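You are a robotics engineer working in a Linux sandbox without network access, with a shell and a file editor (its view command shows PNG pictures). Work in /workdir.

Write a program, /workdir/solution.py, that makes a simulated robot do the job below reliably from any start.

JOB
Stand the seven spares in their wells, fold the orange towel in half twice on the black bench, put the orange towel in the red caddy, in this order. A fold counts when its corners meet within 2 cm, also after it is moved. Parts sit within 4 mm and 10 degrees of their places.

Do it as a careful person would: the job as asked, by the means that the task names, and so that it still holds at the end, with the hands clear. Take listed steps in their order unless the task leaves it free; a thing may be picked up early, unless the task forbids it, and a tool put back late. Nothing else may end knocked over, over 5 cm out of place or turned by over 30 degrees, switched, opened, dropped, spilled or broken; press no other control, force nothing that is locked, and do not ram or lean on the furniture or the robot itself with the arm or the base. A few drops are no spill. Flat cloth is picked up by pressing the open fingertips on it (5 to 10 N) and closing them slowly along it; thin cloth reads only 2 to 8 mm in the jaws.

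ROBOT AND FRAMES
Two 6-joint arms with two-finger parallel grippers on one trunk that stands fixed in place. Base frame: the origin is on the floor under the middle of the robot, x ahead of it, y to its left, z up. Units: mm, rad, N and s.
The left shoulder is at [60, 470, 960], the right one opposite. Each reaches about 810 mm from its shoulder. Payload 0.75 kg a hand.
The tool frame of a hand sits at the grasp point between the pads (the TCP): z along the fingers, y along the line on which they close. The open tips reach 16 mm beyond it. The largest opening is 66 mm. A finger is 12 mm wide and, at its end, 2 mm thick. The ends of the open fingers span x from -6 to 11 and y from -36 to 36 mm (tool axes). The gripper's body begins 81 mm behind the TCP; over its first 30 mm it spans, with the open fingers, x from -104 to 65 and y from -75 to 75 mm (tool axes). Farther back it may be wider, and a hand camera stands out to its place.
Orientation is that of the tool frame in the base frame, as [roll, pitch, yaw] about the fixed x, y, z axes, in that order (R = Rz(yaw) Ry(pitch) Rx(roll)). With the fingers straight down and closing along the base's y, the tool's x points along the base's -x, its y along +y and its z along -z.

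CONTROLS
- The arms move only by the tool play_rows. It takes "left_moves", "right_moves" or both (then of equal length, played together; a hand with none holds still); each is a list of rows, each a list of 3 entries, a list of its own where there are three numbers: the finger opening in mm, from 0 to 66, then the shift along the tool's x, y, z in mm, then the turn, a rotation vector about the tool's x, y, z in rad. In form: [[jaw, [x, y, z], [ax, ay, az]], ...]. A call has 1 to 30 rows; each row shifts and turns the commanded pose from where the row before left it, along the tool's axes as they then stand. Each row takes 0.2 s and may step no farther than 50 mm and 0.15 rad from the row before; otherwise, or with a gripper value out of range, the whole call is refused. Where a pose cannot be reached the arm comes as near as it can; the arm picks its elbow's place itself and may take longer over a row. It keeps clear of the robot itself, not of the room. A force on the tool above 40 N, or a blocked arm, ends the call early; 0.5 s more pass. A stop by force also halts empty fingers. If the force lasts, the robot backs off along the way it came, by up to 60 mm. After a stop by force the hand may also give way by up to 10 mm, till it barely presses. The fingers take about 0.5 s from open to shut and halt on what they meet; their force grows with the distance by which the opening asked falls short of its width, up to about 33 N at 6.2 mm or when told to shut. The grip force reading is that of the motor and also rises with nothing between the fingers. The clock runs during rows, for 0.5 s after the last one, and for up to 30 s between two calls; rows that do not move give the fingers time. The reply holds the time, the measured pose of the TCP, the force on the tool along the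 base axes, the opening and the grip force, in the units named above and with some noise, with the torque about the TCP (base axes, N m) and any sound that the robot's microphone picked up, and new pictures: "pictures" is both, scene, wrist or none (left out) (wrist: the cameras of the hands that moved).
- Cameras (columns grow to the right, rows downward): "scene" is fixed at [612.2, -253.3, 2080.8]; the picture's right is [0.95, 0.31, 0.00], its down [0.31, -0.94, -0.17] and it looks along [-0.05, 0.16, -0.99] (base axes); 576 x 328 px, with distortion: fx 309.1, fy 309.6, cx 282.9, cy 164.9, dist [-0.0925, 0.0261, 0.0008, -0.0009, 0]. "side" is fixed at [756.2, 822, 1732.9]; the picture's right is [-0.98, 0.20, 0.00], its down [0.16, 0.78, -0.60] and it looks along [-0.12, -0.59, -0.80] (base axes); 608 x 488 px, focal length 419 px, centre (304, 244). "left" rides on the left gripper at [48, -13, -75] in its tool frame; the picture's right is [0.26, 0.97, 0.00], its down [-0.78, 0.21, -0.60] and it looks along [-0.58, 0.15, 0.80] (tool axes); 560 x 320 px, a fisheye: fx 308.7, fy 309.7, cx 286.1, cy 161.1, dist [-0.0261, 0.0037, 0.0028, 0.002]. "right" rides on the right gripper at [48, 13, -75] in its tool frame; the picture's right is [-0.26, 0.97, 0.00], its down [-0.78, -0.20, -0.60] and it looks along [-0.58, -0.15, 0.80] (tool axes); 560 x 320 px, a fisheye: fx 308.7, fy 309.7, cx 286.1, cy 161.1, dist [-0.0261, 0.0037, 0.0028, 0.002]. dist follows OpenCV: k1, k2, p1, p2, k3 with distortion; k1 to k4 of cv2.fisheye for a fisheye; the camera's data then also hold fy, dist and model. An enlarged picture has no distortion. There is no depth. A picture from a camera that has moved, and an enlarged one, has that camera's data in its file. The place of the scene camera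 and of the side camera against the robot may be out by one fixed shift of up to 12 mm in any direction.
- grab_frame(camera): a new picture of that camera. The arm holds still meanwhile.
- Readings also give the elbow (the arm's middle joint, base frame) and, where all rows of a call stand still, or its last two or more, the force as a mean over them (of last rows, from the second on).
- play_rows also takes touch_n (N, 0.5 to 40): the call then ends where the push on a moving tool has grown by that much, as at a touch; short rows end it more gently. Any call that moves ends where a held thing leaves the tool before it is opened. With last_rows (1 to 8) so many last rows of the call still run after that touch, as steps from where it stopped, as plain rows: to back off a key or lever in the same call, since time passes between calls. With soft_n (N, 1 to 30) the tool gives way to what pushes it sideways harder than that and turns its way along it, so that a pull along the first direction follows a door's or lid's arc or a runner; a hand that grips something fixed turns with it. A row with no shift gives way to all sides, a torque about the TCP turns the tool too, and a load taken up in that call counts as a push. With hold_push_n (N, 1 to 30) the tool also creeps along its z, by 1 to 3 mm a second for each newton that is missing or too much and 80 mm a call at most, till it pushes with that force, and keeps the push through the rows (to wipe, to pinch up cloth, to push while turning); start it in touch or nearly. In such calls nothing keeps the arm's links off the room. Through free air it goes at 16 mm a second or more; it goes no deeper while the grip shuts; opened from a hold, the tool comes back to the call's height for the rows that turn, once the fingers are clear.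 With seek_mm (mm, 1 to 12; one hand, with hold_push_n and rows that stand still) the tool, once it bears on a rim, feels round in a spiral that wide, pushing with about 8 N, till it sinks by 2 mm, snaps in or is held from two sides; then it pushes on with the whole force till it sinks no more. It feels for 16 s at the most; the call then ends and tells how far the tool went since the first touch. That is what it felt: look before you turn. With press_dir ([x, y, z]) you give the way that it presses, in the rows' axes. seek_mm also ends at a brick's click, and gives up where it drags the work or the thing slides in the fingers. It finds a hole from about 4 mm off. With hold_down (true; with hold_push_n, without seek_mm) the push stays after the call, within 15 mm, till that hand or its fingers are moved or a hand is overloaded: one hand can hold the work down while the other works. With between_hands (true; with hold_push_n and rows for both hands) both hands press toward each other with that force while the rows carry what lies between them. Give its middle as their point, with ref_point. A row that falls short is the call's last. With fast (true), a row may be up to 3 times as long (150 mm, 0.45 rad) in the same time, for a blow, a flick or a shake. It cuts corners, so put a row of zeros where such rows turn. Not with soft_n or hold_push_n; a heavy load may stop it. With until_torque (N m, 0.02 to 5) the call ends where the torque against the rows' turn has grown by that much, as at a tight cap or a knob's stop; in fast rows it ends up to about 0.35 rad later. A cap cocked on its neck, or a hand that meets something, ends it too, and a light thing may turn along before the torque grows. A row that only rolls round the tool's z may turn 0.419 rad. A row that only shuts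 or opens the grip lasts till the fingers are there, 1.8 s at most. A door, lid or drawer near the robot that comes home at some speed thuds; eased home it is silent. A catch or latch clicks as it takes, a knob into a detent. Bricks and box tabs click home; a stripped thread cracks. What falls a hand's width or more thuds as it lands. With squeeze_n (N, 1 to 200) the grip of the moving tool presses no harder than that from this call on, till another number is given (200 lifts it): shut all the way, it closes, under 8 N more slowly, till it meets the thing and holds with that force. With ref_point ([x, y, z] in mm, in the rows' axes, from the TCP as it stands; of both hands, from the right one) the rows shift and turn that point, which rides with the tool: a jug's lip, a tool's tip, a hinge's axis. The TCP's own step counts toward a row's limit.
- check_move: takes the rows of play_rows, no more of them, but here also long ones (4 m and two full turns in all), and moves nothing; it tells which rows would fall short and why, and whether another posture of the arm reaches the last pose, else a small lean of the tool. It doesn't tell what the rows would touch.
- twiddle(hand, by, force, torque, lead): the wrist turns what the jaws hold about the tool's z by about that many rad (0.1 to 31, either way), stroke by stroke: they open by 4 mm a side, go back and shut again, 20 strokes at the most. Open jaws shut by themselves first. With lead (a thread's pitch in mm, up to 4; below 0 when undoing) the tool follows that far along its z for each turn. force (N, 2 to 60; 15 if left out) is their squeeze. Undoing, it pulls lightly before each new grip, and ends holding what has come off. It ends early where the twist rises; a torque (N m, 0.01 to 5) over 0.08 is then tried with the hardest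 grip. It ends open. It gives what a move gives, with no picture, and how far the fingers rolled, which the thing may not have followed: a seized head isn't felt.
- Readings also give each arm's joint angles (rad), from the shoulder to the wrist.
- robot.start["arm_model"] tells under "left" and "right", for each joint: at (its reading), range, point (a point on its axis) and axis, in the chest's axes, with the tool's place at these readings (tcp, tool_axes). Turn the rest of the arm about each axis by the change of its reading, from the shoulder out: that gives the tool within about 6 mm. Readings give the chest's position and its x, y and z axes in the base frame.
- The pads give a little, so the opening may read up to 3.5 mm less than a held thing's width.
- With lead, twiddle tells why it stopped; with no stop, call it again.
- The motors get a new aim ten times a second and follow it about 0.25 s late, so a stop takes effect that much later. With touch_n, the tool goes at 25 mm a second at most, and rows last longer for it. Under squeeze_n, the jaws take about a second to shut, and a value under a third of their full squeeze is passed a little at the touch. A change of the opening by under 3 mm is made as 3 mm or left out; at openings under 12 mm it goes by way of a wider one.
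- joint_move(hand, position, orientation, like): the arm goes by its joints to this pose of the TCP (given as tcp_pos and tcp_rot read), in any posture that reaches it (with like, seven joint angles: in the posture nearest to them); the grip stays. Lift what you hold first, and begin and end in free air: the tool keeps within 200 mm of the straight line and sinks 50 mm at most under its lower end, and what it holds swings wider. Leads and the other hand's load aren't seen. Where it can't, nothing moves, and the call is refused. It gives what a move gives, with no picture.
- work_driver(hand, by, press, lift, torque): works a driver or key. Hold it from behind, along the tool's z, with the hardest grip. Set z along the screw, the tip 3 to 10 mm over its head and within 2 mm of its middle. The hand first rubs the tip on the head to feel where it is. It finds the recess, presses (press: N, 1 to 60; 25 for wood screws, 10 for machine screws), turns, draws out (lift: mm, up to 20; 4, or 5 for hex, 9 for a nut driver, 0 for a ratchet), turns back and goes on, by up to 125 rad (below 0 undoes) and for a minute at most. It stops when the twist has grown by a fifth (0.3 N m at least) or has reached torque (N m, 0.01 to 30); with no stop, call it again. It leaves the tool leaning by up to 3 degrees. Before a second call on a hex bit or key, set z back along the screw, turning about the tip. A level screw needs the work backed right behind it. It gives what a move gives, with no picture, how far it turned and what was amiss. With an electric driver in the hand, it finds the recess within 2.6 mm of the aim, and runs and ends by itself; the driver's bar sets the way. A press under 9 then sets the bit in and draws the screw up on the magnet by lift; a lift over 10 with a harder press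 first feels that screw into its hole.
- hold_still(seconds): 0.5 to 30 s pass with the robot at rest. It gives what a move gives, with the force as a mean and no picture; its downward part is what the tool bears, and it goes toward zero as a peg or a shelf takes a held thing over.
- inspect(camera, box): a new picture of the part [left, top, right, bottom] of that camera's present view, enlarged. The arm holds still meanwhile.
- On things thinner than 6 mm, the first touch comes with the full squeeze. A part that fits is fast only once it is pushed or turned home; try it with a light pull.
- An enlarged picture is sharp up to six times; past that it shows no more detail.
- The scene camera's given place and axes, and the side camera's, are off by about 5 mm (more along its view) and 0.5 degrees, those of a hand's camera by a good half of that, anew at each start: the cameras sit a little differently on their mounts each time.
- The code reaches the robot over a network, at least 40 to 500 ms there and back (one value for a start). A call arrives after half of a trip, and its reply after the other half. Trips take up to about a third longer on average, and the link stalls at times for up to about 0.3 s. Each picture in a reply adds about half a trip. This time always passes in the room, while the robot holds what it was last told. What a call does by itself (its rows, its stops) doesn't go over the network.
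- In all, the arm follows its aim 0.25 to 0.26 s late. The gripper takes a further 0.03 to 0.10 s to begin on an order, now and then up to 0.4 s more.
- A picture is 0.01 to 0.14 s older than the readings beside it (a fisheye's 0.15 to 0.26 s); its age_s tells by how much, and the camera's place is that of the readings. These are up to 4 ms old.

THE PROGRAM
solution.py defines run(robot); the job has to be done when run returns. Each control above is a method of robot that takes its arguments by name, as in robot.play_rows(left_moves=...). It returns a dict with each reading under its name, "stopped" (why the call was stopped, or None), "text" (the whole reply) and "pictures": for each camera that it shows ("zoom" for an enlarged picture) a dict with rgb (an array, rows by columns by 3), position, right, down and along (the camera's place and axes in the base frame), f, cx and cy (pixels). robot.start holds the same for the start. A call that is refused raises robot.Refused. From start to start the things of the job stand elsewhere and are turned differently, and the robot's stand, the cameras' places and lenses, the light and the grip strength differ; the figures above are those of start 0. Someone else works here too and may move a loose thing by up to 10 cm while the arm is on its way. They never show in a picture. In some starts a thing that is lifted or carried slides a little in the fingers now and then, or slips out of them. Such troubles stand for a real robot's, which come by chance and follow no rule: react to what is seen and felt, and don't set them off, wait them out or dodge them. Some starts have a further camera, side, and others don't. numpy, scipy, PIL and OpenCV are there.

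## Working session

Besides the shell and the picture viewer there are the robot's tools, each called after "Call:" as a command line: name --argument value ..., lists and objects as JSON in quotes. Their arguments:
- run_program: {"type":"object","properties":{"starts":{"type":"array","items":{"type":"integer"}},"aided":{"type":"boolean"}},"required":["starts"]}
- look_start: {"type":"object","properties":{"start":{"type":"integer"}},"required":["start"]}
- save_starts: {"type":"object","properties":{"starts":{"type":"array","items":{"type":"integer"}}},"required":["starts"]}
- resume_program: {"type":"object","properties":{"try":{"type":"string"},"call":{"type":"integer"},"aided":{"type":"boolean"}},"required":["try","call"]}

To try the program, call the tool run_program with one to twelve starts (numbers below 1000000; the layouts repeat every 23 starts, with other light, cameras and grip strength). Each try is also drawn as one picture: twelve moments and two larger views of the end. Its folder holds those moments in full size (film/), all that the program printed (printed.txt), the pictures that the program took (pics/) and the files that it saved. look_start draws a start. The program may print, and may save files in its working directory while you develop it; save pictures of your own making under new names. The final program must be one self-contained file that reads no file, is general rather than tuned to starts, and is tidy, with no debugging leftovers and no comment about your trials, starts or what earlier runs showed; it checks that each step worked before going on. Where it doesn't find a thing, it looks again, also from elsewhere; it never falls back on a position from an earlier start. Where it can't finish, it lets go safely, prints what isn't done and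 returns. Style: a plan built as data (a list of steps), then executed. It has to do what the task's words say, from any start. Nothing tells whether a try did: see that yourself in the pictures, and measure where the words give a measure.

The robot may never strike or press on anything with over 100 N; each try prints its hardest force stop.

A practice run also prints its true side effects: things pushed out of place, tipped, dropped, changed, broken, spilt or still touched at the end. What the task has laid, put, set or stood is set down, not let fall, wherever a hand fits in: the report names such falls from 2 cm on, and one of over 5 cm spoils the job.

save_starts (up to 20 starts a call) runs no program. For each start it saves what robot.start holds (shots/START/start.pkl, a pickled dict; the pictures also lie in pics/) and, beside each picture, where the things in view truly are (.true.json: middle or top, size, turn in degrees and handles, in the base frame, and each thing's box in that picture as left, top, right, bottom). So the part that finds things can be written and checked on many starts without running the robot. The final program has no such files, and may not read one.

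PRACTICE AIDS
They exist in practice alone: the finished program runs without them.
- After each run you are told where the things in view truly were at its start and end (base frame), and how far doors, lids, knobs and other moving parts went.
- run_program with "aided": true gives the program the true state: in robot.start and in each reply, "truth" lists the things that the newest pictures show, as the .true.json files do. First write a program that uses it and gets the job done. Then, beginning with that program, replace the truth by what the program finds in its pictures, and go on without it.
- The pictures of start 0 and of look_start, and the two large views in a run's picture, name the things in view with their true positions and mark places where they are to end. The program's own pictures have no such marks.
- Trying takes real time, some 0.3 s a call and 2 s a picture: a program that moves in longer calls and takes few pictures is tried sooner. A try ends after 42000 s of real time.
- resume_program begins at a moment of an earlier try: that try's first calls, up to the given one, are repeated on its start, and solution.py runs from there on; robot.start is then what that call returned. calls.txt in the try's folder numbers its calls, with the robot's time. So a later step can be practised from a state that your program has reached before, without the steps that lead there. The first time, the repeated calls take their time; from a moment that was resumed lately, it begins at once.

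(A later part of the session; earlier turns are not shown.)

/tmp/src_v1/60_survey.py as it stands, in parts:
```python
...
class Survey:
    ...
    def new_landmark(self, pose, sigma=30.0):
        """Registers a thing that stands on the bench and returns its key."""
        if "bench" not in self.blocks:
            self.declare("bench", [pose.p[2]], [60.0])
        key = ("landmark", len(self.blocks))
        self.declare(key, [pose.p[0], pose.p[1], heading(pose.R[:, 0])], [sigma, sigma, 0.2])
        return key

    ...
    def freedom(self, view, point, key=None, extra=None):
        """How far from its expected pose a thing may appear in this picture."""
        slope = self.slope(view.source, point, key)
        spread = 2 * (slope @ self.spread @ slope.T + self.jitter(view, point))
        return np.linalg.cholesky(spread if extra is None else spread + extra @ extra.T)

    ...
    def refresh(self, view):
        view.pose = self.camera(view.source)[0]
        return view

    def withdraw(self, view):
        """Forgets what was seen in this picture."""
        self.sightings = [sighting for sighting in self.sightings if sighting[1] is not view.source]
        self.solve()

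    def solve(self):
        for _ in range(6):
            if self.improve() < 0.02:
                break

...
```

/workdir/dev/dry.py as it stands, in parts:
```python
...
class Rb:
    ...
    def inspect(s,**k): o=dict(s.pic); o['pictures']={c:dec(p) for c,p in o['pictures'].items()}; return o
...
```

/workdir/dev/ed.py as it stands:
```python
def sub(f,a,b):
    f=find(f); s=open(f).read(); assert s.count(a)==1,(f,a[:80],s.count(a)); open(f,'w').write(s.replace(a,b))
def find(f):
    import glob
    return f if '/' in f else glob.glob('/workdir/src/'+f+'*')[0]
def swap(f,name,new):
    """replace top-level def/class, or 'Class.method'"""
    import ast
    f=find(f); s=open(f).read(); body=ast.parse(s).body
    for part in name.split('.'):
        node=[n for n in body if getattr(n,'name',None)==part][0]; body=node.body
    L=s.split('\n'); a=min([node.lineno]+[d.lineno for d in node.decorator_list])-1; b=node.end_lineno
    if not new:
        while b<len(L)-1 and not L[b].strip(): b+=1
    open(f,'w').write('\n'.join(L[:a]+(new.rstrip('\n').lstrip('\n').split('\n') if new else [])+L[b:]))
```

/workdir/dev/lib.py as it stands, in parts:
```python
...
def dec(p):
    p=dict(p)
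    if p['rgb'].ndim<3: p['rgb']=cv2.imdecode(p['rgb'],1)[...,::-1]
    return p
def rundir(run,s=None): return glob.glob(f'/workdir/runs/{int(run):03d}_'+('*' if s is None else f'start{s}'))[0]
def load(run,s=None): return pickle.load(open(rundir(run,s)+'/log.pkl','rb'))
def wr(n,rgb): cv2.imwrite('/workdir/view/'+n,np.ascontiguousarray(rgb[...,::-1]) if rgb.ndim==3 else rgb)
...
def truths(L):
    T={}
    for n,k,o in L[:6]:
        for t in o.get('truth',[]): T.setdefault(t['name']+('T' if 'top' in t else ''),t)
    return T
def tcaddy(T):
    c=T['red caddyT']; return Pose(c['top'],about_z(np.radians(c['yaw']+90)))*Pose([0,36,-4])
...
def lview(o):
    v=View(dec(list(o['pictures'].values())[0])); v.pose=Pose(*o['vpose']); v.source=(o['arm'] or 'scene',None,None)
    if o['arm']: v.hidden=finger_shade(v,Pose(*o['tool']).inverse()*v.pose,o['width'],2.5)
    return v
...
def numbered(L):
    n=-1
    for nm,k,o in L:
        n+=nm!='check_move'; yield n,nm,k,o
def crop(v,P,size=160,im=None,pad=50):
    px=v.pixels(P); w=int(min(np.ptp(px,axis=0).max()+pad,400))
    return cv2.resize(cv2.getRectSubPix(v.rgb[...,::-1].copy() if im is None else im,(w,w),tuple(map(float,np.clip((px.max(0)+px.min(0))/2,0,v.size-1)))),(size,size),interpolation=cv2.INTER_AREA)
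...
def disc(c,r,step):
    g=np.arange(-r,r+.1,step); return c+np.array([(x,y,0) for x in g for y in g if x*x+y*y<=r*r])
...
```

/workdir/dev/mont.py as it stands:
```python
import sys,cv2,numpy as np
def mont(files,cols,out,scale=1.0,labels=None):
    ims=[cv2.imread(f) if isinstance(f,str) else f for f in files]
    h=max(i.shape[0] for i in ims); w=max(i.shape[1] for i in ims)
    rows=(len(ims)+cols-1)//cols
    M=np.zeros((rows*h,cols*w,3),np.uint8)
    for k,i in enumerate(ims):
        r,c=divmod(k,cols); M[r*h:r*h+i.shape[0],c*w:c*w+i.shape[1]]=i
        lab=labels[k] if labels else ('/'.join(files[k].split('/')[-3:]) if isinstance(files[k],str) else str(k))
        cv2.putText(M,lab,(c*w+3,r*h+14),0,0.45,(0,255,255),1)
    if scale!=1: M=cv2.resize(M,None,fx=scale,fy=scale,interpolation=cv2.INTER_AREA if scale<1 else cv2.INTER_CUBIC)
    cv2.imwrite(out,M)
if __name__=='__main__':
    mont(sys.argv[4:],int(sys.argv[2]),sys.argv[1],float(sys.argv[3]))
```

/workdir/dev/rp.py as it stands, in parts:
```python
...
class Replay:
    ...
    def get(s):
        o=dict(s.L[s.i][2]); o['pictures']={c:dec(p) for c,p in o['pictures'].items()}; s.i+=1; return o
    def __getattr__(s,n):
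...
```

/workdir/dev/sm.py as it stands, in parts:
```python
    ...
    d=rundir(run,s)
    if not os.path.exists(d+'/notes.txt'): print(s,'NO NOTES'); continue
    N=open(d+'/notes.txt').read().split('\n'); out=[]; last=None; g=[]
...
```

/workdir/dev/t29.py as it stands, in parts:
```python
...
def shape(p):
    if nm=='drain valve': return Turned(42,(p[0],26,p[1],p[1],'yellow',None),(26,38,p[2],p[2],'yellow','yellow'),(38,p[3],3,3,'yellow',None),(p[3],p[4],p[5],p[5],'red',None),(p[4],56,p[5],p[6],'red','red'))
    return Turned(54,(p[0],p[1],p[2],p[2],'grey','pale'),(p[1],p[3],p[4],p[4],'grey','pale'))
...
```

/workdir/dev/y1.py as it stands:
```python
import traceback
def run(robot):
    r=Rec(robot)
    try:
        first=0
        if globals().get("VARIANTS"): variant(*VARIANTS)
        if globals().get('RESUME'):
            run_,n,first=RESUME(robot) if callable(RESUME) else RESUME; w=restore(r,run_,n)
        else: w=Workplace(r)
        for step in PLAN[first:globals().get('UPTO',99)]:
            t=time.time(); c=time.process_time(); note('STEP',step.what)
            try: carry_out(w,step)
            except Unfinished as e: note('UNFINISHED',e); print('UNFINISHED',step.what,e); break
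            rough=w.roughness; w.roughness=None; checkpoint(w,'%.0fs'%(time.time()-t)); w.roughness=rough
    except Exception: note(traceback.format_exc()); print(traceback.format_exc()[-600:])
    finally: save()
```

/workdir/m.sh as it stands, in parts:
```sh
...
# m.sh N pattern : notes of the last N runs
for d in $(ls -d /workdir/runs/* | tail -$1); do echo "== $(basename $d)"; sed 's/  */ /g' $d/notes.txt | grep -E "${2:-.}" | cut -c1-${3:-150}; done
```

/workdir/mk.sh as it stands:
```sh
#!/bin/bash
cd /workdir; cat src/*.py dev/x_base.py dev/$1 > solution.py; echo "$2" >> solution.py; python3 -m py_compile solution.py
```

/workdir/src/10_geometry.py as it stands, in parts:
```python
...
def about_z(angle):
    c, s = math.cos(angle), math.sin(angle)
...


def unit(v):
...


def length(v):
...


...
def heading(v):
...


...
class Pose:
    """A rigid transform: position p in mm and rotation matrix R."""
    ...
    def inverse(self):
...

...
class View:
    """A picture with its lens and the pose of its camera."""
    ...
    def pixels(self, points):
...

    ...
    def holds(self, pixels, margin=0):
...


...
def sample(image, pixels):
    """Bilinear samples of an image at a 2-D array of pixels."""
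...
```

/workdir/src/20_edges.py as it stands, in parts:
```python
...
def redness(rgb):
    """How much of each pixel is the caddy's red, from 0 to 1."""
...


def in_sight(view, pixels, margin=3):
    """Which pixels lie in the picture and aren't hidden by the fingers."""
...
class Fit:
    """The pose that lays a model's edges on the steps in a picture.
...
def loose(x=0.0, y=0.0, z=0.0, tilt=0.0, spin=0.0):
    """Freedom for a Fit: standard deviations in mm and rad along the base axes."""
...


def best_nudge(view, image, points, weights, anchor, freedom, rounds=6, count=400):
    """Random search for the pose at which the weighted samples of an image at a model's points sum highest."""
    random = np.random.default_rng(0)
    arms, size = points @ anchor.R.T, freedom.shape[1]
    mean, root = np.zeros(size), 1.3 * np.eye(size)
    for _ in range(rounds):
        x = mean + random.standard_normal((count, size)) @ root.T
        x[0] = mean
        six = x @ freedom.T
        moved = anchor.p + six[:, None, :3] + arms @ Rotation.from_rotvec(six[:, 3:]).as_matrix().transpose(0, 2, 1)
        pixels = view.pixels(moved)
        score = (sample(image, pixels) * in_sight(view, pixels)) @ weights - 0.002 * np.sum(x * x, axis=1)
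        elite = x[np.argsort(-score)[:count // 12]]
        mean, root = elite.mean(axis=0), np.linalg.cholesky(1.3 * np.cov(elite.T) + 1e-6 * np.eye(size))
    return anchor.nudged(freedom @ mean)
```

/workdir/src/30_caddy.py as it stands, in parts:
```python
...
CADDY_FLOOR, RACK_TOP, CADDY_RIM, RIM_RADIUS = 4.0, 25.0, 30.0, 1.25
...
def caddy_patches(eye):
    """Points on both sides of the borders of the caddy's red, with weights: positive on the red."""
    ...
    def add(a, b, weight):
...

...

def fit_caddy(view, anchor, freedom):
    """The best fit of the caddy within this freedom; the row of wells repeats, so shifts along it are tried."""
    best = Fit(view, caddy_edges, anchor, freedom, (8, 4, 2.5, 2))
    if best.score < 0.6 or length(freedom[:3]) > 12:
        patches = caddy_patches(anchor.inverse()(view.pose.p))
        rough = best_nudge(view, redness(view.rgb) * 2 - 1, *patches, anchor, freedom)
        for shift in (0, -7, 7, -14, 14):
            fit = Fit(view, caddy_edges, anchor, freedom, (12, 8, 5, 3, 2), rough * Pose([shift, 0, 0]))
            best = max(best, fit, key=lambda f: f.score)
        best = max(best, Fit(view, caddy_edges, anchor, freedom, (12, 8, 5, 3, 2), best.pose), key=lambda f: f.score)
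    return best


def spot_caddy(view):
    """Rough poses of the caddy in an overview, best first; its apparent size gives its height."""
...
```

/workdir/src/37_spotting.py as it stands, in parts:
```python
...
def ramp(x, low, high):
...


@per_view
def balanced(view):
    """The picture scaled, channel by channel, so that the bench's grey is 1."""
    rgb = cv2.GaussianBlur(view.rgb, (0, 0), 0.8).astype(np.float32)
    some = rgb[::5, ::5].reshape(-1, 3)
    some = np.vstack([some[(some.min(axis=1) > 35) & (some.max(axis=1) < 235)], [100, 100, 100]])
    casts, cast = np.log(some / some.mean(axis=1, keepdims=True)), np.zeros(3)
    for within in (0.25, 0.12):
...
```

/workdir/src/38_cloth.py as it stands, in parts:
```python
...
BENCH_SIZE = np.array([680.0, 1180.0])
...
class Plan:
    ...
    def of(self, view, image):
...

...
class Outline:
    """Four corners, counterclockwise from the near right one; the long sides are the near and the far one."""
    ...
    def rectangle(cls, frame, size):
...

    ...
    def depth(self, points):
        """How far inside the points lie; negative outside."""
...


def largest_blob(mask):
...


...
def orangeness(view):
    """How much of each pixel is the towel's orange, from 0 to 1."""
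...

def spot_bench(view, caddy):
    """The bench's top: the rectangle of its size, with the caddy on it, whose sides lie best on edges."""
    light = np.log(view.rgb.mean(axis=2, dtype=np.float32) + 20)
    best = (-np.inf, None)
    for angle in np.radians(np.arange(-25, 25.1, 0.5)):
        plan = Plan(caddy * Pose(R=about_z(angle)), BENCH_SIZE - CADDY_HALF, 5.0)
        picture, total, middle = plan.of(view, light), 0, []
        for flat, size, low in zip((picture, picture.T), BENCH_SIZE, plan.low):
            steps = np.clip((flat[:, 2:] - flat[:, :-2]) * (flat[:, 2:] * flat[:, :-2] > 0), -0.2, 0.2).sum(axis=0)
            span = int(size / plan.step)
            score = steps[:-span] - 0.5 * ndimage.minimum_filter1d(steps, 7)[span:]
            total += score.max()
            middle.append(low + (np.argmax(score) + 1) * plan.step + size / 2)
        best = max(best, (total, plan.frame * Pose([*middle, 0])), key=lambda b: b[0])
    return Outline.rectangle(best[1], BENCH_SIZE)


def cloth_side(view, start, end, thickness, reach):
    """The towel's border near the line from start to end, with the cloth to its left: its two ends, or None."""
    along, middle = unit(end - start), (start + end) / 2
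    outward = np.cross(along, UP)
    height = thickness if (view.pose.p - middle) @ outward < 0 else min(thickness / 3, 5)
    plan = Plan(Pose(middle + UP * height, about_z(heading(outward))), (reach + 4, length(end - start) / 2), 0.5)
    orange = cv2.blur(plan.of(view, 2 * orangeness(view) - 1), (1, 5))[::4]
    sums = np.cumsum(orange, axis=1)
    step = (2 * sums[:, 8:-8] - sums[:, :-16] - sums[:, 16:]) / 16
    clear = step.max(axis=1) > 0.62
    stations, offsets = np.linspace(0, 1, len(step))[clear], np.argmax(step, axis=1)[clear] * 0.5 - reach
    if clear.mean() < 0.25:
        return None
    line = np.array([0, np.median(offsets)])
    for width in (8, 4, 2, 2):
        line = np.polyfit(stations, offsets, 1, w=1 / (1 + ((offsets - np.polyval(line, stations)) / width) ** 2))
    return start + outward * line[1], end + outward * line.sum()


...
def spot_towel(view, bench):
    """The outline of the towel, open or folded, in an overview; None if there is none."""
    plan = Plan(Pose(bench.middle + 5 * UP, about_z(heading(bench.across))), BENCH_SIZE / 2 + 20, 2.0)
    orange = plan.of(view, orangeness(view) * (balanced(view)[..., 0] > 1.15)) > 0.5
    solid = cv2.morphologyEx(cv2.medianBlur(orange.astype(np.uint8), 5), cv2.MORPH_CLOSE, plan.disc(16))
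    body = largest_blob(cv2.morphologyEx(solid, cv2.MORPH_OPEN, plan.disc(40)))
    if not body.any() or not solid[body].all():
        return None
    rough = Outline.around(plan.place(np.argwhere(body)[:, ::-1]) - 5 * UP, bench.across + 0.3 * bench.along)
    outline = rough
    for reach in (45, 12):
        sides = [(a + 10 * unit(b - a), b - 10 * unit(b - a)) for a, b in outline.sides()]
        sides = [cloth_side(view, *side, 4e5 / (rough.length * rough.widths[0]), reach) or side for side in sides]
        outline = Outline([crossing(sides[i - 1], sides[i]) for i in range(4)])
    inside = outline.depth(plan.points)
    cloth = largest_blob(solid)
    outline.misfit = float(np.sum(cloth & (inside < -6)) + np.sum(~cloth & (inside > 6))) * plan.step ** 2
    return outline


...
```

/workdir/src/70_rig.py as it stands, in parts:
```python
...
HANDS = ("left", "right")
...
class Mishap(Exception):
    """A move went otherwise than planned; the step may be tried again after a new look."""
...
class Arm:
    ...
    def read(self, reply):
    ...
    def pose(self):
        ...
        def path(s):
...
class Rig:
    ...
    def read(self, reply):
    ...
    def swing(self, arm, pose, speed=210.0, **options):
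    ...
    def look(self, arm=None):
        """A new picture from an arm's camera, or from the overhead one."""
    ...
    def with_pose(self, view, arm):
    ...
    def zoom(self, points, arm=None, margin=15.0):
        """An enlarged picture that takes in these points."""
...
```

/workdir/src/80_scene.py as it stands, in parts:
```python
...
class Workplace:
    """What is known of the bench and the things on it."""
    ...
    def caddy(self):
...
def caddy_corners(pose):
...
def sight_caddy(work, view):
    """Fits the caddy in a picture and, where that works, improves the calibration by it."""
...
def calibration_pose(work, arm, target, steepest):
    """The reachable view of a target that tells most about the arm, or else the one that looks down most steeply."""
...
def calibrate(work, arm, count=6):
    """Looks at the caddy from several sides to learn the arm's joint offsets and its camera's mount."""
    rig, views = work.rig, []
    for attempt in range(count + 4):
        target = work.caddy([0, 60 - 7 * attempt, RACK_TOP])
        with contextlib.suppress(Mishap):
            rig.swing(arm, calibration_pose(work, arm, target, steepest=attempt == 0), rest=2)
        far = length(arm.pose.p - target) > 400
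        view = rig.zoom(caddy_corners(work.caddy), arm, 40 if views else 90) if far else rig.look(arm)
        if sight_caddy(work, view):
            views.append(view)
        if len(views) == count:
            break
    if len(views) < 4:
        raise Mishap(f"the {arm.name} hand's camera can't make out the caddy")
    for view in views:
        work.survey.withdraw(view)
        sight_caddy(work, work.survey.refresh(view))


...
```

View /workdir/view/a.png

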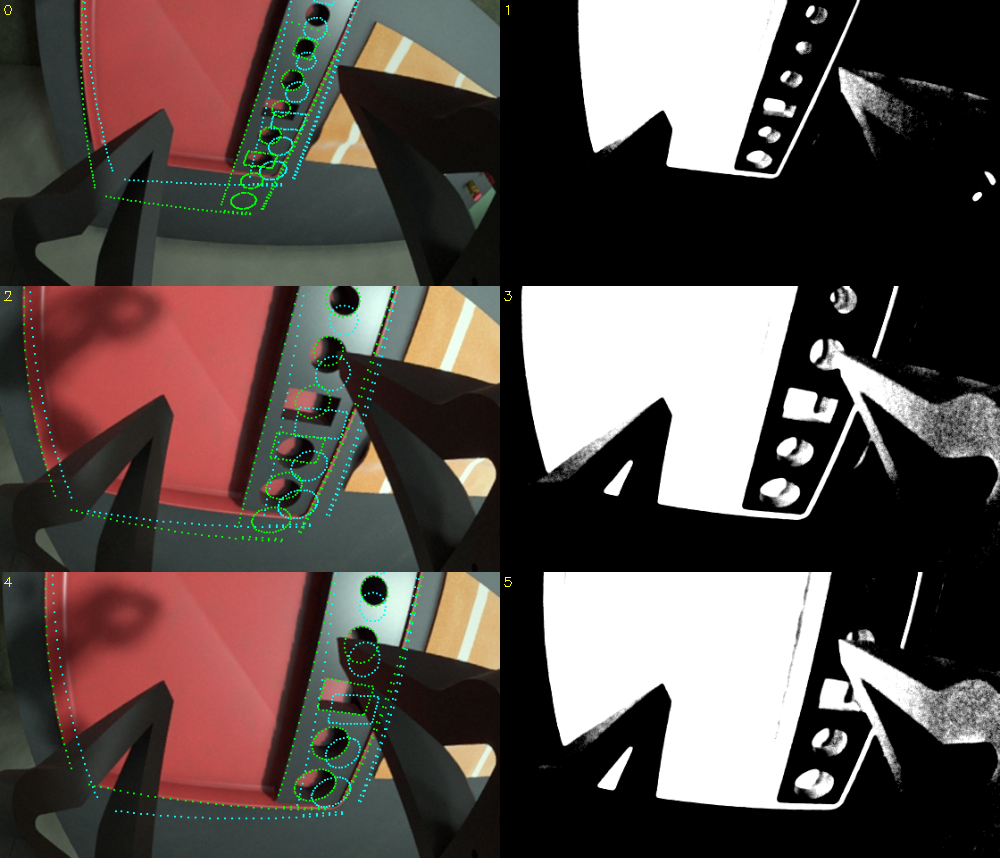

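```bash
cd /workdir/dev && python3 - <<'EOF'
from ed import *
sub('20','''        score = (sample(image, pixels) * in_sight(view, pixels)) @ weights - 0.002 * np.sum(x * x, axis=1)
''','''        values = np.where(in_sight(view, pixels), sample(image, pixels), 0.7 * np.sign(weights))
        score = values @ weights - 0.002 * np.sum(x * x, axis=1)
''')
sub('30','''        for shift in (0, -7, 7, -14, 14):
            fit = Fit(view, caddy_edges, anchor, freedom, (12, 8, 5, 3, 2), rough * Pose([shift, 0, 0]))
            best = max(best, fit, key=lambda f: f.score)
        best = max(best, Fit(view, caddy_edges, anchor, freedom, (12, 8, 5, 3, 2), best.pose), key=lambda f: f.score)
''','''        for shifts in ((0, -7, 7, -14, 14), (0, -46, 46)):
            fits = [Fit(view, caddy_edges, anchor, freedom, (12, 8, 5, 3, 2), rough * Pose([x, 0, 0])) for x in shifts]
            best = max(best, *fits, key=lambda fit: fit.score)
            rough = best.pose
''')
sub('80','''    rig, views = work.rig, []
    for attempt in range(count + 4):
        target = work.caddy([0, 60 - 7 * attempt, RACK_TOP])
        with contextlib.suppress(Mishap):
            rig.swing(arm, calibration_pose(work, arm, target, steepest=attempt == 0), rest=2)
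        far = length(arm.pose.p - target) > 400
        view = rig.zoom(caddy_corners(work.caddy), arm, 40 if views else 90) if far else rig.look(arm)
        if sight_caddy(work, view):
            views.append(view)
        if len(views) == count:
            break
    if len(views) < 4:
        raise Mishap(f"the {arm.name} hand's camera can't make out the caddy")
    for view in views:
        work.survey.withdraw(view)
        sight_caddy(work, work.survey.refresh(view))
''','''    rig, views, good = work.rig, [], 0
    while good < count and len(views) < count + 4:
        target = work.caddy([0, 60 - 7 * len(views), RACK_TOP])
        with contextlib.suppress(Mishap):
            rig.swing(arm, calibration_pose(work, arm, target, steepest=not views), rest=2)
        far = length(arm.pose.p - target) > 400
        views.append(rig.zoom(caddy_corners(work.caddy), arm, 40 if good else 90) if far else rig.look(arm))
        good += sight_caddy(work, views[-1])
    if good < 3:
        raise Mishap(f"the {arm.name} hand's camera can't make out the caddy")
    for view in views:
        work.survey.withdraw(view)
        sight_caddy(work, work.survey.refresh(view))
''')
EOF
sed -n 1,200p ../src/60_survey.py
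```

```text
# ---------------------------------------------------------------- calibration

def carried(lever):
    """Maps a nudge about one point to the same motion about a point that lies lever away."""
    shift = np.eye(6)
    shift[:3, 3:] = np.cross(np.eye(3), lever).T
    return shift


def in_axes(R):
    return np.kron(np.eye(2), R)


class Survey:
    """Joint least-squares estimate of the joints' offsets, the cameras' mounts, the bench's height and the landmarks."""

    JITTER = np.diag([0.35, 0.35, 0.35, 0.002, 0.002, 0.002]) ** 2

    def __init__(self, links):
        self.links, self.blocks, self.sightings = links, {}, []
        self.mean, self.sigma, self.x = np.zeros(0), np.zeros(0), np.zeros(0)
        self.spread = np.zeros((0, 0))
        for hand in links:
            self.declare(("joints", hand), np.zeros(6), [0.02, 0.02, 0.02, 0.05, 0.04, 0.05])
            self.declare(("base", hand), np.zeros(3), [3.0, 3.0, 2.0])
            self.declare(("mount", hand), np.zeros(6), [2.5, 2.5, 3.0, 0.006, 0.006, 0.006])
        self.declare(("mount", "scene"), np.zeros(6), [9, 9, 14, 0.01, 0.01, 0.01])

    def declare(self, key, mean, sigma):
        self.blocks[key] = slice(len(self.x), len(self.x) + len(mean))
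        self.mean, self.x = np.append(self.mean, mean), np.append(self.x, mean)
        self.sigma = np.append(self.sigma, sigma)
        self.spread = block_diag(self.spread, np.diag(np.square(sigma)))

    def __getitem__(self, key):
        return self.x[self.blocks[key]]

    @property
    def bench(self):
        return float(self["bench"][0])

    def new_landmark(self, pose, sigma=30.0):
        """Registers a thing that stands on the bench and returns its key."""
        if "bench" not in self.blocks:
            self.declare("bench", [pose.p[2]], [60.0])
        key = ("landmark", len(self.blocks))
        self.declare(key, [pose.p[0], pose.p[1], heading(pose.R[:, 0])], [sigma, sigma, 0.2])
        return key

    def landmark(self, key):
        x, y, angle = self[key]
        return Pose([x, y, self.bench], about_z(angle))

    def camera(self, source):
        """The true pose of the camera that took a picture, and how the unknowns nudge it."""
        name, q, given = source
        mount = given.nudged(self["mount", name])
        if q is None:
            return mount, {("mount", name): np.eye(6)}
        q = q + self["joints", name]
        tool = self.links[name].forward(q)
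        pose = tool * mount
        return pose.shifted(self["base", name]), {("mount", name): in_axes(tool.R), ("base", name): np.eye(6, 3),
                                                  ("joints", name): self.links[name].jacobian(q, pose.p)}

    def slope(self, source, point, key=None):
        """How the unknowns nudge a thing at this point against the camera."""
        camera, nudges = self.camera(source)
        slope = np.zeros((6, len(self.x)))
        for block, nudge in nudges.items():
            slope[:, self.blocks[block]] = -carried(point - camera.p) @ nudge
        slope[2, self.blocks["bench"]] = 1
        if key:
            slope[[0, 1, 5], self.blocks[key]] = np.eye(3)
        return slope

    def jitter(self, view, point):
        shift = carried(point - view.pose.p)
        return shift @ self.JITTER @ shift.T * (0.1 if view.source[1] is None else 1.0)

    def freedom(self, view, point, key=None, extra=None):
        """How far from its expected pose a thing may appear in this picture."""
        slope = self.slope(view.source, point, key)
        spread = 2 * (slope @ self.spread @ slope.T + self.jitter(view, point))
        return np.linalg.cholesky(spread if extra is None else spread + extra @ extra.T)

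    def add(self, key, fit):
        """Takes in a sighting of a landmark and solves anew."""
        view, to_camera = fit.view, in_axes(fit.view.pose.R.T)
        soften = np.linalg.inv(np.eye(6) + fit.firmness @ self.jitter(view, fit.pose.p))
        self.sightings.append((key, view.source, view.pose.inverse() * fit.pose,
                               to_camera @ soften @ fit.firmness @ to_camera.T, to_camera @ soften @ fit.push))
        self.solve()
        self.refresh(view)

    def refresh(self, view):
        view.pose = self.camera(view.source)[0]
        return view

    def withdraw(self, view):
        """Forgets what was seen in this picture."""
        self.sightings = [sighting for sighting in self.sightings if sighting[1] is not view.source]
        self.solve()

    def solve(self):
        for _ in range(6):
            if self.improve() < 0.02:
                break

    def improve(self):
        normal, push = np.diag(self.sigma ** -2.0), (self.mean - self.x) / self.sigma ** 2
        for sighting in self.sightings:
            key, source, seen, firmness, pull = sighting
            camera, thing = self.camera(source)[0], self.landmark(key)
            slope = in_axes(camera.R.T) @ self.slope(source, thing.p, key)
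            pull = pull - firmness @ (camera.inverse() * thing).minus(seen)
            misfit = pull @ np.linalg.solve(firmness + np.diag([1e-3] * 3 + [10.0] * 3), pull)
            weight = 1.0 if sighting is self.sightings[-1] else 1 / (1 + misfit / 30)
            normal += weight * slope.T @ firmness @ slope
            push += weight * slope.T @ pull
        self.spread = np.linalg.inv(normal)
        step = self.spread @ push
        self.x = self.x + step
        return float(np.max(np.abs(step) / self.sigma))
```

```bash
cd /workdir/dev && python3 - <<'EOF'
from ed import *
sub('80','''    if good < 3:
        raise Mishap(f"the {arm.name} hand's camera can't make out the caddy")
    for view in views:
        work.survey.withdraw(view)
        sight_caddy(work, work.survey.refresh(view))
''','''    if sum(sight_caddy(work, work.survey.withdraw(view)) for view in views) < 4:
        raise Mishap(f"the {arm.name} hand's camera can't make out the caddy")
''')
sub('60','''        """Forgets what was seen in this picture."""
        self.sightings = [sighting for sighting in self.sightings if sighting[1] is not view.source]
        self.solve()
''','''        """Forgets what was seen in a picture, so that it can be fitted afresh."""
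        self.sightings = [sighting for sighting in self.sightings if sighting[1] is not view.source]
        self.solve()
        return self.refresh(view)
''')
EOF
cat > t37.py <<'EOF'
# first-view robustness of the caddy fits on all full logs
from rp import *
import lib
lib.note=lambda *a:None
seen=set()
for d in sorted(glob.glob('/workdir/runs/*'),reverse=True):
    s=d.split('start')[-1]
    if s in seen or not os.path.exists(d+'/notes.txt') or 'STEP find the red' not in open(d+'/notes.txt').read(200): continue
    seen.add(s); L=pickle.load(open(d+'/log.pkl','rb'))[:48]
    r=Replay(L); w=Workplace(r); rig=w.rig
    P=[(nm,k,o) for nm,k,o in L[1:] if o['pictures']]
    V=lambda o,arm=None: rig.with_pose(View(dec(list(o['pictures'].values())[0])),arm)
    rough=spot_caddy(V(P[0][2]))[0]; view=V(P[1][2]); ray=np.append(unit(rough.p - view.pose.p), np.zeros(3))
    fit=fit_caddy(view, rough, np.column_stack([loose(6, 6, 0, 0.01, 0.03), 40 * ray]))
    w.caddy_key=w.survey.new_landmark(fit.pose); w.survey.add(w.caddy_key,fit)
    out=[]
    for nm,k,o in P:
        if k['camera'] in HANDS and o.get('what') is None:
            v=V(o,rig.arms[HANDS.index(k['camera'])]); f=fit_caddy(v,w.caddy,w.survey.freedom(v,w.caddy.p,w.caddy_key)); out.append(k['camera'][0]+str(int(f.score*10)))
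    print(d[14:],'%.2f'%fit.score,*out,flush=True)
EOF
python3 t37.py
```

```text
046_start47 0.69 r6 r6 r6 r6 r6 r7 l6 l1 l2 l1 l6 l6
046_start131 0.70
046_start129 0.74 r7 r7 r6 r7 r5 r5 r7 l6 l0 l6 l1 l6 l2
046_start128 0.71 r7 r3 r7 r7 r7 r7 r7 r6 r7 r3 l7 l4 l3 l6 l2 l2
046_start115 0.59 r7 r1 r7 r7 r7 r3 l6 l7 l2 l6 l7 l2
030_start9 0.70 r6 r6 r6 r7 r7 r7 l7 l1 l6 l6 l6 l6
030_start8 0.76 r6 r6 r6 r6 r6 r7 l6 l1 l1 l1 l3 l2 l6
030_start61 0.70 r7 r6 r7 r7 r8 r2 l7 l0 l4 l2 l4 l6
030_start57 0.80 r6 r7 r7 r1 r7 r1 l6 l1 l1 l1 l6 l6
030_start56 0.77 r6 r6 r7 r7 r7 r2 l7 l1 l6 l6 l6 l6
030_start52 0.73 r7 r6 r7 r7 r7 r2 l7 l1 l0 l0 l4 l1
030_start50 0.73 r7 r6 r7 r7 r1 r7 l7 l1 l7 l3 l7 l2
030_start5 0.65 r7 r5 r6 r7 r7 r6 l1 l1 l2 l7 l2 l3
030_start49 0.73 r7 r7 r7 r6 r2 r7 r7 l6 l2 l1 l0 l1 l0
030_start46 0.79 r7 r1 r7 r7 r7 r2 l6 l7 l2 l1 l6 l2
030_start2 0.78 r7 r6 r7 r6 r7 r6 r7 l6 l1 l0 l1 l1 l1
029_start7 0.71 r7 r6 r7 r7 r7 r7 l7 l6 l6 l6 l6 l7 l1 l1 l3 l1
029_start14 0.79 r6 r6 r7 r6 r7 r7 l7 l3 l2 l6 l1 l6
029_start13 0.61 r7 r7 r7 r2 r7 r1 l6 l1 l2 l1 l6 l6
029_start12 0.82 r7 r7 r1 r3 r7 r7 r7 l6 l3 l6 l2 l2 l0
```

```bash
cd /workdir/dev && sed -i "s|f=fit_caddy(v,w.caddy,w.survey.freedom(v,w.caddy.p,w.caddy_key)); out.append(k\['camera'\]\[0\]+str(int(f.score\*10)))|DATA.append((d[14:],k['camera'],v,w.caddy,w.survey.freedom(v,w.caddy.p,w.caddy_key)))|; s|^seen=set()|seen=set(); DATA=[]|; /print(d\[14/d" t37.py && echo "pickle.dump(DATA,open('cv.pkl','wb'))" >> t37.py && python3 t37.py && cat > t38.py <<'EOF'
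from lib import *
import lib,inspect,time
D=pickle.load(open('cv.pkl','rb'))
src=inspect.getsource(best_nudge)
for rep in eval(sys.argv[1]):
    s=src
    for a,b in rep: assert a in s; s=s.replace(a,b)
    exec(s,vars(lib)); t=time.time()
    F=[fit_caddy(v,a,f) for _,_,v,a,f in D]; ok=np.array([f.score>.45 for f in F])
    first=np.array([i==0 or D[i][:2]!=D[i-1][:2] for i in range(len(D))])
    print(rep,ok.sum(),len(ok),ok[first].sum(),first.sum(),'%.2f'%((time.time()-t)/len(D)),flush=True)
EOF
python3 t38.py "[[],[('0.7 *','0.0 *')]]" & python3 t38.py "[[('0.7 *','0.35 *')],[('0.7 *','0.35 *'),('rounds=6, count=400','rounds=12, count=1000')]]"; wait
```

```text
[] 159 241 37 38 0.26
[('0.7 *', '0.35 *')] 198 241 36 38 0.26
[('0.7 *', '0.0 *')] 226 241 34 38 0.26
[('0.7 *', '0.35 *'), ('rounds=6, count=400', 'rounds=12, count=1000')] 213 241 38 38 0.52
```

```bash
cd /workdir/dev && python3 - <<'EOF'
from ed import *
sub('20','''def best_nudge(view, image, points, weights, anchor, freedom, rounds=6, count=400):
    """Random search for the pose at which the weighted samples of an image at a model's points sum highest."""
''','''def best_nudge(view, image, points, weights, anchor, freedom, credit, rounds=10, count=800):
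    """Random search for the pose at which the weighted samples of an image at a model's points sum highest.

    Points out of sight are given this much credit.
    """
''')
sub('20','0.7 * np.sign(weights)','credit * np.sign(weights)')
swap('30','fit_caddy','''
def fit_caddy(view, anchor, freedom):
    """The best fit of the caddy within this freedom; the row of wells repeats, so shifts along it are tried."""
    best = Fit(view, caddy_edges, anchor, freedom, (8, 4, 2.5, 2))
    for credit in (0.35, 0.0):
        if best.score < 0.6 or (credit and length(freedom[:3]) > 12):
            patches = caddy_patches(anchor.inverse()(view.pose.p))
            rough = best_nudge(view, redness(view.rgb) * 2 - 1, *patches, anchor, freedom, credit)
            for shifts in ((0, -7, 7, -14, 14), (0, -46, 46)):
                fits = [Fit(view, caddy_edges, anchor, freedom, (12, 8, 5, 3, 2), rough * Pose([x, 0, 0])) for x in shifts]
                best = max(best, *fits, key=lambda fit: fit.score)
                rough = best.pose
    return best
''')
EOF
python3 t38.py "[[]]" &
cat > t.py <<'EOF'
from lib import *
ims=[]
for s,sel in((47,'towel'),(129,'hand'),(115,'towel')):
    L=load(46,s)
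    P=[o for n,nm,k,o in numbered(L) if (o.get('what') in('towel','show') and k['camera']=='scene' if sel=='towel' else nm=='grab_frame' and o.get('arm'))]
    v=lview(P[-1]); im=v.rgb[...,::-1].copy()
    if 'corners' in P[-1]: cv2.polylines(im,[v.pixels(P[-1]['corners']).round().astype(np.int32)],True,(0,255,0),1)
    ims+=[im,cv2.cvtColor((orangeness(v)*255).astype(np.uint8),cv2.COLOR_GRAY2BGR)]
ims=[cv2.resize(i,None,fx=min(500/i.shape[1],290/i.shape[0]),fy=min(500/i.shape[1],290/i.shape[0]),interpolation=cv2.INTER_AREA) for i in ims]
mont(ims,2,'/workdir/view/a.png')
EOF
python3 t.py; wait; for s in 47 129 115; do tail -6 ../runs/046_start$s/notes.txt | sed 's/  */ /g' | cut -c1-170; done
```

```text
[] 240 241 37 38 0.44
[623] seat lamp carton True 0.48 1.00 0.92 [ 0. 0.5 -1. -0.7 0.1 0. ]
[623] CHECKPOINT 623 113s
[623] STEP fold the towel in half along its length
[626] towel [ 324.4 -140.3 575.6 -104.1 513.9 283.9 281.6 257.8] 396.52 [253.8 233.7] 9108.00
[626] TRUE ((326 -136 1) (576 -97 3) (514 296 1) (272 259 1)) 0.97 gaps (253 245 398 399 471 468)
[626] UNFINISHED the towel doesn't lie flat
[716] TRUE ((327 -115 1) (577 -74 3) (511 318 1) (270 279 1)) 0.96 gaps (253 244 398 398 470 468)
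[718] MISHAP fold the towel in half along its length the towel isn't where it was seen
[723] towel [ 329.1 -124.4 582.9 -86.5 519.1 312.8 283.6 277.7] 404.40 [256.6 238.1] 88.00
[723] TRUE ((327 -115 1) (577 -74 3) (511 318 1) (270 279 1)) 0.96 gaps (253 244 398 398 470 468)
[725] MISHAP fold the towel in half along its length the towel isn't where it was seen
[725] UNFINISHED it went wrong 5 times
[560] towel [306.9 27.2 463.7 10. 489.5 176.7 353.6 209. ] 177.98 [157. 139.7] 404.00
[560] TRUE ((335 38 6) (341 33 1) (338 36 35) (328 36 26)) 0.28 gaps (8 10 4 7 4 13)
[560] MISHAP fold the towel in half across the towel's ends don't meet
[564] towel [306.8 27.2 463.6 9.9 489.5 176.7 353.6 209. ] 178.04 [157. 139.6] 408.00
[564] TRUE ((335 38 6) (341 33 1) (338 36 35) (328 36 26)) 0.28 gaps (8 10 4 7 4 13)
[564] UNFINISHED the towel doesn't lie in half
```

View /workdir/view/a.png

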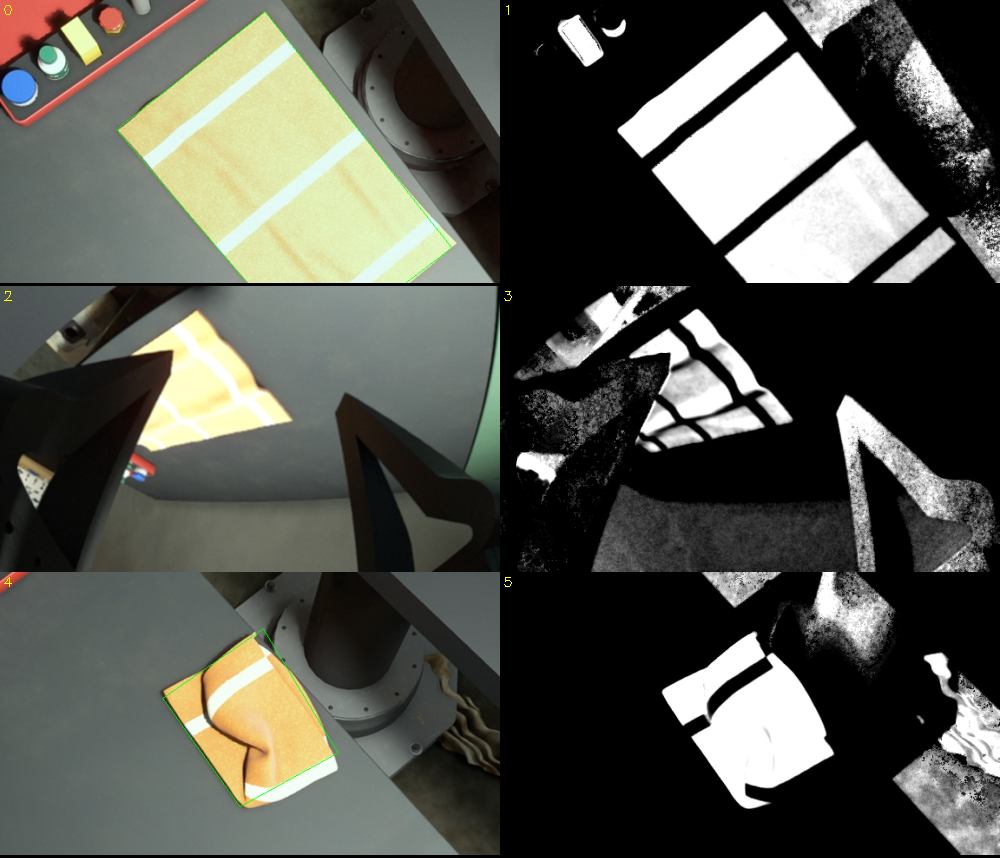

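```bash
cd /workdir/dev && grep -A40 "STEP fold the towel in half along" ../runs/046_start115/notes.txt | sed 's/  */ /g' | cut -c1-170; cat show.py; python3 show.py 46 115 500 600
```

```text
[508] STEP fold the towel in half along its length
[511] towel [ 379.6 -205.8 637.2 -198.3 619.5 206.1 381. 198.2] 404.34 [257.7 238.7] 80.00
[511] TRUE ((385 -198 1) (638 -187 3) (619 211 1) (375 200 1)) 0.97 gaps (253 244 398 398 471 468)
[513] end left [381.7 195.7 629.2 204.4] [ 0.8 -2.6 9.7 -1.8]
[516] end right [ 382.3 -205.4 639.4 -197.9] [2.7 0.4 2.2 0.4]
[522] pressed ([-0.5 -0. 2.7] [1.2 0.9 2.4])
[524] pinched (([-1.1 1.7 2.1] 3.00) ([-2.5 -4.4 2.2] 4.20))
[526] up 2.60 4.00
[533] towel [ 352. -181.5 482. -187.2 487.5 208.2 357.5 220.2] 398.61 [130. 130.2] 580.00
[533] TRUE ((357 -175 7) (362 -173 1) (380 221 2) (367 202 11)) 0.49 gaps (5 23 394 377 397 375)
[533] CHECKPOINT 533 85s
[533] STEP fold the towel in half across
[535] towel [ 352. -181.5 482.1 -187.3 487.5 208.1 357.6 220.3] 398.63 [130.2 130. ] 584.00
[535] TRUE ((357 -175 7) (362 -173 1) (380 221 2) (367 202 11)) 0.49 gaps (5 23 394 377 397 375)
[537] end left [372.5 220.7 485.9 209.5] [14.9 0.4 -1.6 1.4]
[541] scoop down [ 1. 0.3 -3.1]
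[542] entered [ 0.2 0.5 -0.1]
[543] scoop in [1.3 2.1 2. ]
[544] true in tool ((52 -184 313) (47 -178 315) (28 36 -11) (40 30 3)) 65.90
[546] clamped [-0.8 1. -2.2] 8.50
[547] true in tool ((50 -247 280) (45 -242 282) (29 7 -11) (38 -5 -3)) 8.50
[550] end scene [333.3 31.6 461.7 1.4] [-21.5 11.6 -23.2 -12.9]
[552] laid 34.48 33.63 [4. 2.3 1.4] 7.80
[553] true in tool ((36 -28 28) (30 -33 37) (25 5 -12) (35 2 -4)) 7.80
[560] towel [306.9 27.2 463.7 10. 489.5 176.7 353.6 209. ] 177.98 [157. 139.7] 404.00
[560] TRUE ((335 38 6) (341 33 1) (338 36 35) (328 36 26)) 0.28 gaps (8 10 4 7 4 13)
[560] MISHAP fold the towel in half across the towel's ends don't meet
[564] towel [306.8 27.2 463.6 9.9 489.5 176.7 353.6 209. ] 178.04 [157. 139.6] 408.00
[564] TRUE ((335 38 6) (341 33 1) (338 36 35) (328 36 26)) 0.28 gaps (8 10 4 7 4 13)
[564] UNFINISHED the towel doesn't lie in half
from lib import *
run,s=sys.argv[1],sys.argv[2]; a=int(sys.argv[3]) if len(sys.argv)>3 else 0; b=int(sys.argv[4]) if len(sys.argv)>4 else 9999
mode=sys.argv[5] if len(sys.argv)>5 else 'show'
L=load(run,s); ims=[];lab=[]; n=-1
for nm,k,o in L:
    n+=nm!='check_move'
    if a<=n<=b and (mode!='show' or o.get('what')=='show'):
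        for c,p in o['pictures'].items():
            cam=k.get('camera',c)
            if mode not in('show','all') and cam not in mode: continue
            im=dec(p)['rgb'][...,::-1]; f=min(400/im.shape[1],270/im.shape[0]); ims.append(cv2.resize(im,None,fx=f,fy=f,interpolation=cv2.INTER_AREA)); lab.append(f'{n} {cam}')
print(len(ims),'wall',sum(o.get('wall',0) for _,_,o in L))
mont(ims[:24],4,'/workdir/view/a.png',labels=lab)
11 wall 946.416716337204
```

View /workdir/view/a.png

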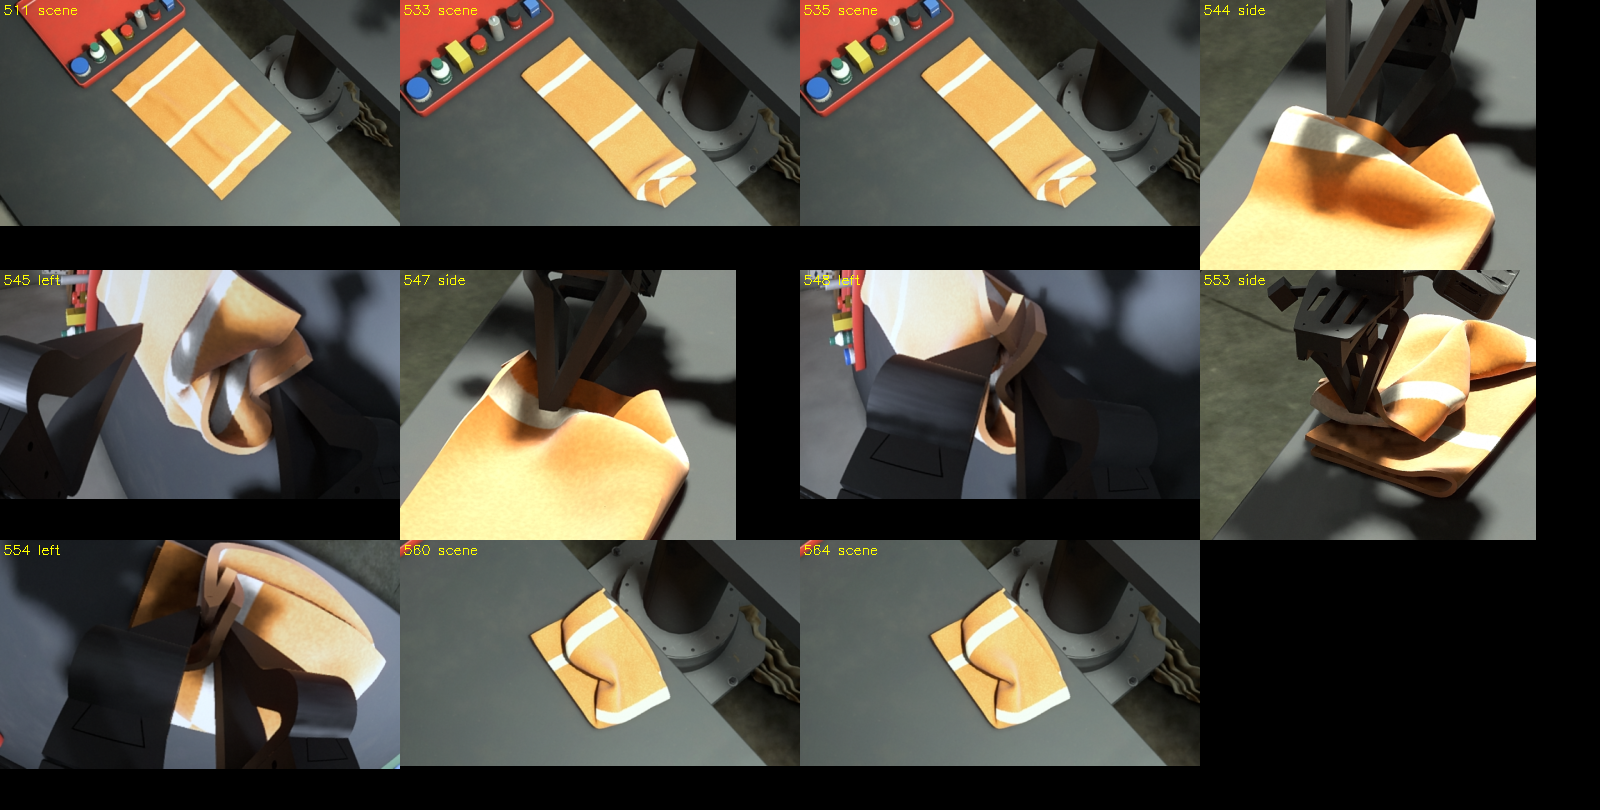

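```bash
cd /workdir/dev && python3 - <<'EOF'
from ed import *
sub('38','''def spot_bench(view, caddy):''','''@per_view
def clothness(view):
    """How much of each pixel is the towel, be it orange, or white by a stripe or by glare."""
    return np.maximum(orangeness(view), ramp(view.rgb[..., :2].min(axis=2).astype(np.float32), 170, 220))


def spot_bench(view, caddy):''')
sub('38','''    orange = cv2.blur(plan.of(view, 2 * orangeness(view) - 1), (1, 5))[::4]
    sums = np.cumsum(orange, axis=1)
''','''    sums = np.cumsum(cv2.blur(plan.of(view, 2 * clothness(view) - 1), (1, 5))[::4], axis=1)
''')
sub('38','''    orange = plan.of(view, orangeness(view) * (balanced(view)[..., 0] > 1.15)) > 0.5
    solid = cv2.morphologyEx(cv2.medianBlur(orange.astype(np.uint8), 5), cv2.MORPH_CLOSE, plan.disc(16))
''','''    orange, cloth = (cv2.medianBlur((plan.of(view, image * (balanced(view)[..., 0] > 1.15)) > 0.5).astype(np.uint8), 5)
                     for image in (orangeness(view), clothness(view)))
    solid = cv2.morphologyEx(cloth & cv2.dilate(orange, plan.disc(24)), cv2.MORPH_CLOSE, plan.disc(16))
''')
sub('38','''    inside = outline.depth(plan.points)
    cloth = largest_blob(solid)
''','''    inside, cloth = outline.depth(plan.points) * view.holds(view.pixels(plan.points), 4), largest_blob(solid)
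''')
EOF
cat > t39.py <<'EOF'
# towel outlines against truth in logs
from lib import *
ims=[];lab=[]
for a in sys.argv[1:]:
  run,s=a.split(':'); L=load(run,s); T=truths(L); cad=tcaddy(T); last=None
  for n,nm,k,o in numbered(L):
    if 'corners' in o and k.get('camera')=='scene' and len(o['corners'])==4:
        if last is not None and np.abs(last-o['corners']).max()<5: continue
        last=o['corners']; v=lview(o); old=Outline(o['corners'])
        top=Outline.rectangle(Pose(old.middle,about_z(heading(old.across))),BENCH_SIZE)
        t=spot_towel(v,top); im=v.rgb[...,::-1].copy()
        cv2.polylines(im,[v.pixels(t.corners).round().astype(np.int32)],True,(0,255,0),2); ims.append(crop(v,t.corners,200,im) if 0 else cv2.resize(im,(300,170),interpolation=cv2.INTER_AREA)); lab.append(f'{s} {n} {t.length:.0f} {t.widths[0]:.0f} {t.widths[1]:.0f} {t.misfit:.0f}')
mont(ims,4,'/workdir/view/a.png',labels=lab); print(lab)
EOF
python3 t39.py 46:47 46:115 46:128 46:129 45:57; cd ..; echo 0 > dev/counter; ./mk.sh y1.py "SHOW=2; TRIES=1; RESUME=('046_start115',508,11); UPTO=12; VARIANTS=[dict(PINCH_FROM_END=x) for x in (20,30,45)]"
```

```text
['47 6 400 254 235 0', '47 37 400 253 234 12', '47 105 400 253 234 0', '47 133 394 247 238 308', '47 168 400 253 235 12', '47 179 400 253 234 12', '47 360 400 253 234 0', '47 385 400 253 235 12', '47 423 400 253 234 0', '47 448 400 253 235 8', '47 511 394 246 238 920', '47 568 400 253 235 12', '47 593 392 246 238 1004', '47 626 400 253 234 0', '115 6 405 258 239 48', '115 533 399 130 130 480', '115 560 195 150 142 176', '128 6 407 258 241 2696', '128 45 406 258 240 2648', '128 643 403 131 131 0', '128 670 202 136 134 124', '128 704 198 132 129 24', '128 717 194 131 130 32', '129 6 405 256 239 360', '129 39 404 256 238 492', '57 2 402 131 132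 0', '57 27 200 134 134 32', '57 61 192 125 129 0', '57 74 190 125 129 20']
```

Call:
resume_program --try "046_start115" --call 508 --aided true

```text
start 115: the program ran to its end; ended at 1024 s after 25 calls; force stops 0; side effects: none; picture: runs/047_start115/film.png
truly, at the start (base frame, mm): grease pot middle [616.0, 389.0, 765.0], turned 169.0 degrees; small descaler bottle middle [665.0, 169.0, 783.0], turned -12.0 degrees; yellow thermostat carton middle [484.0, 342.0, 776.0], turned 51.0 degrees; drain valve middle [375.0, 391.0, 769.0], turned 23.0 degrees; anode rod middle [540.0, 325.0, 790.0], turned -77.0 degrees; sealant stick middle [389.0, 493.0, 777.0], turned 89.0 degrees; blue lamp carton middle [492.0, 274.0, 769.0], turned 52.0 degrees; orange towel middle [505.0, 7.0, 746.0], its own corners [[385.0, -198.0, 744.0], [638.0, -187.0, 746.0], [619.0, 211.0, 744.0], [375.0, 200.0, 744.0]], 97% lying open; black bench top [664.0, -25.0, 741.0], turned -92.0 degrees; red caddy top [513.0, -415.0, 745.0], turned -92.0 degrees; red caddy middle [515.0, -379.0, 756.0], turned -92.0 degrees
truly, at the end (base frame, mm): grease pot middle [659.0, -274.0, 769.0], turned 122.0 degrees; small descaler bottle middle [604.0, -271.0, 787.0], turned -45.0 degrees; yellow thermostat carton middle [558.0, -270.0, 780.0], turned 88.0 degrees; drain valve middle [512.0, -267.0, 773.0], turned -52.0 degrees; anode rod middle [467.0, -266.0, 794.0], turned -141.0 degrees; sealant stick middle [423.0, -264.0, 781.0], turned 25.0 degrees; blue lamp carton middle [379.0, -262.0, 773.0], turned -3.0 degrees; orange towel middle [426.0, 25.0, 748.0], its own corners [[359.0, -172.0, 750.0], [362.0, -170.0, 744.0], [389.0, 228.0, 744.0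], [380.0, 226.0, 748.0]], 52% lying open; black bench top [664.0, -25.0, 741.0], turned -92.0 degrees; red caddy top [513.0, -415.0, 745.0], turned -92.0 degrees
```

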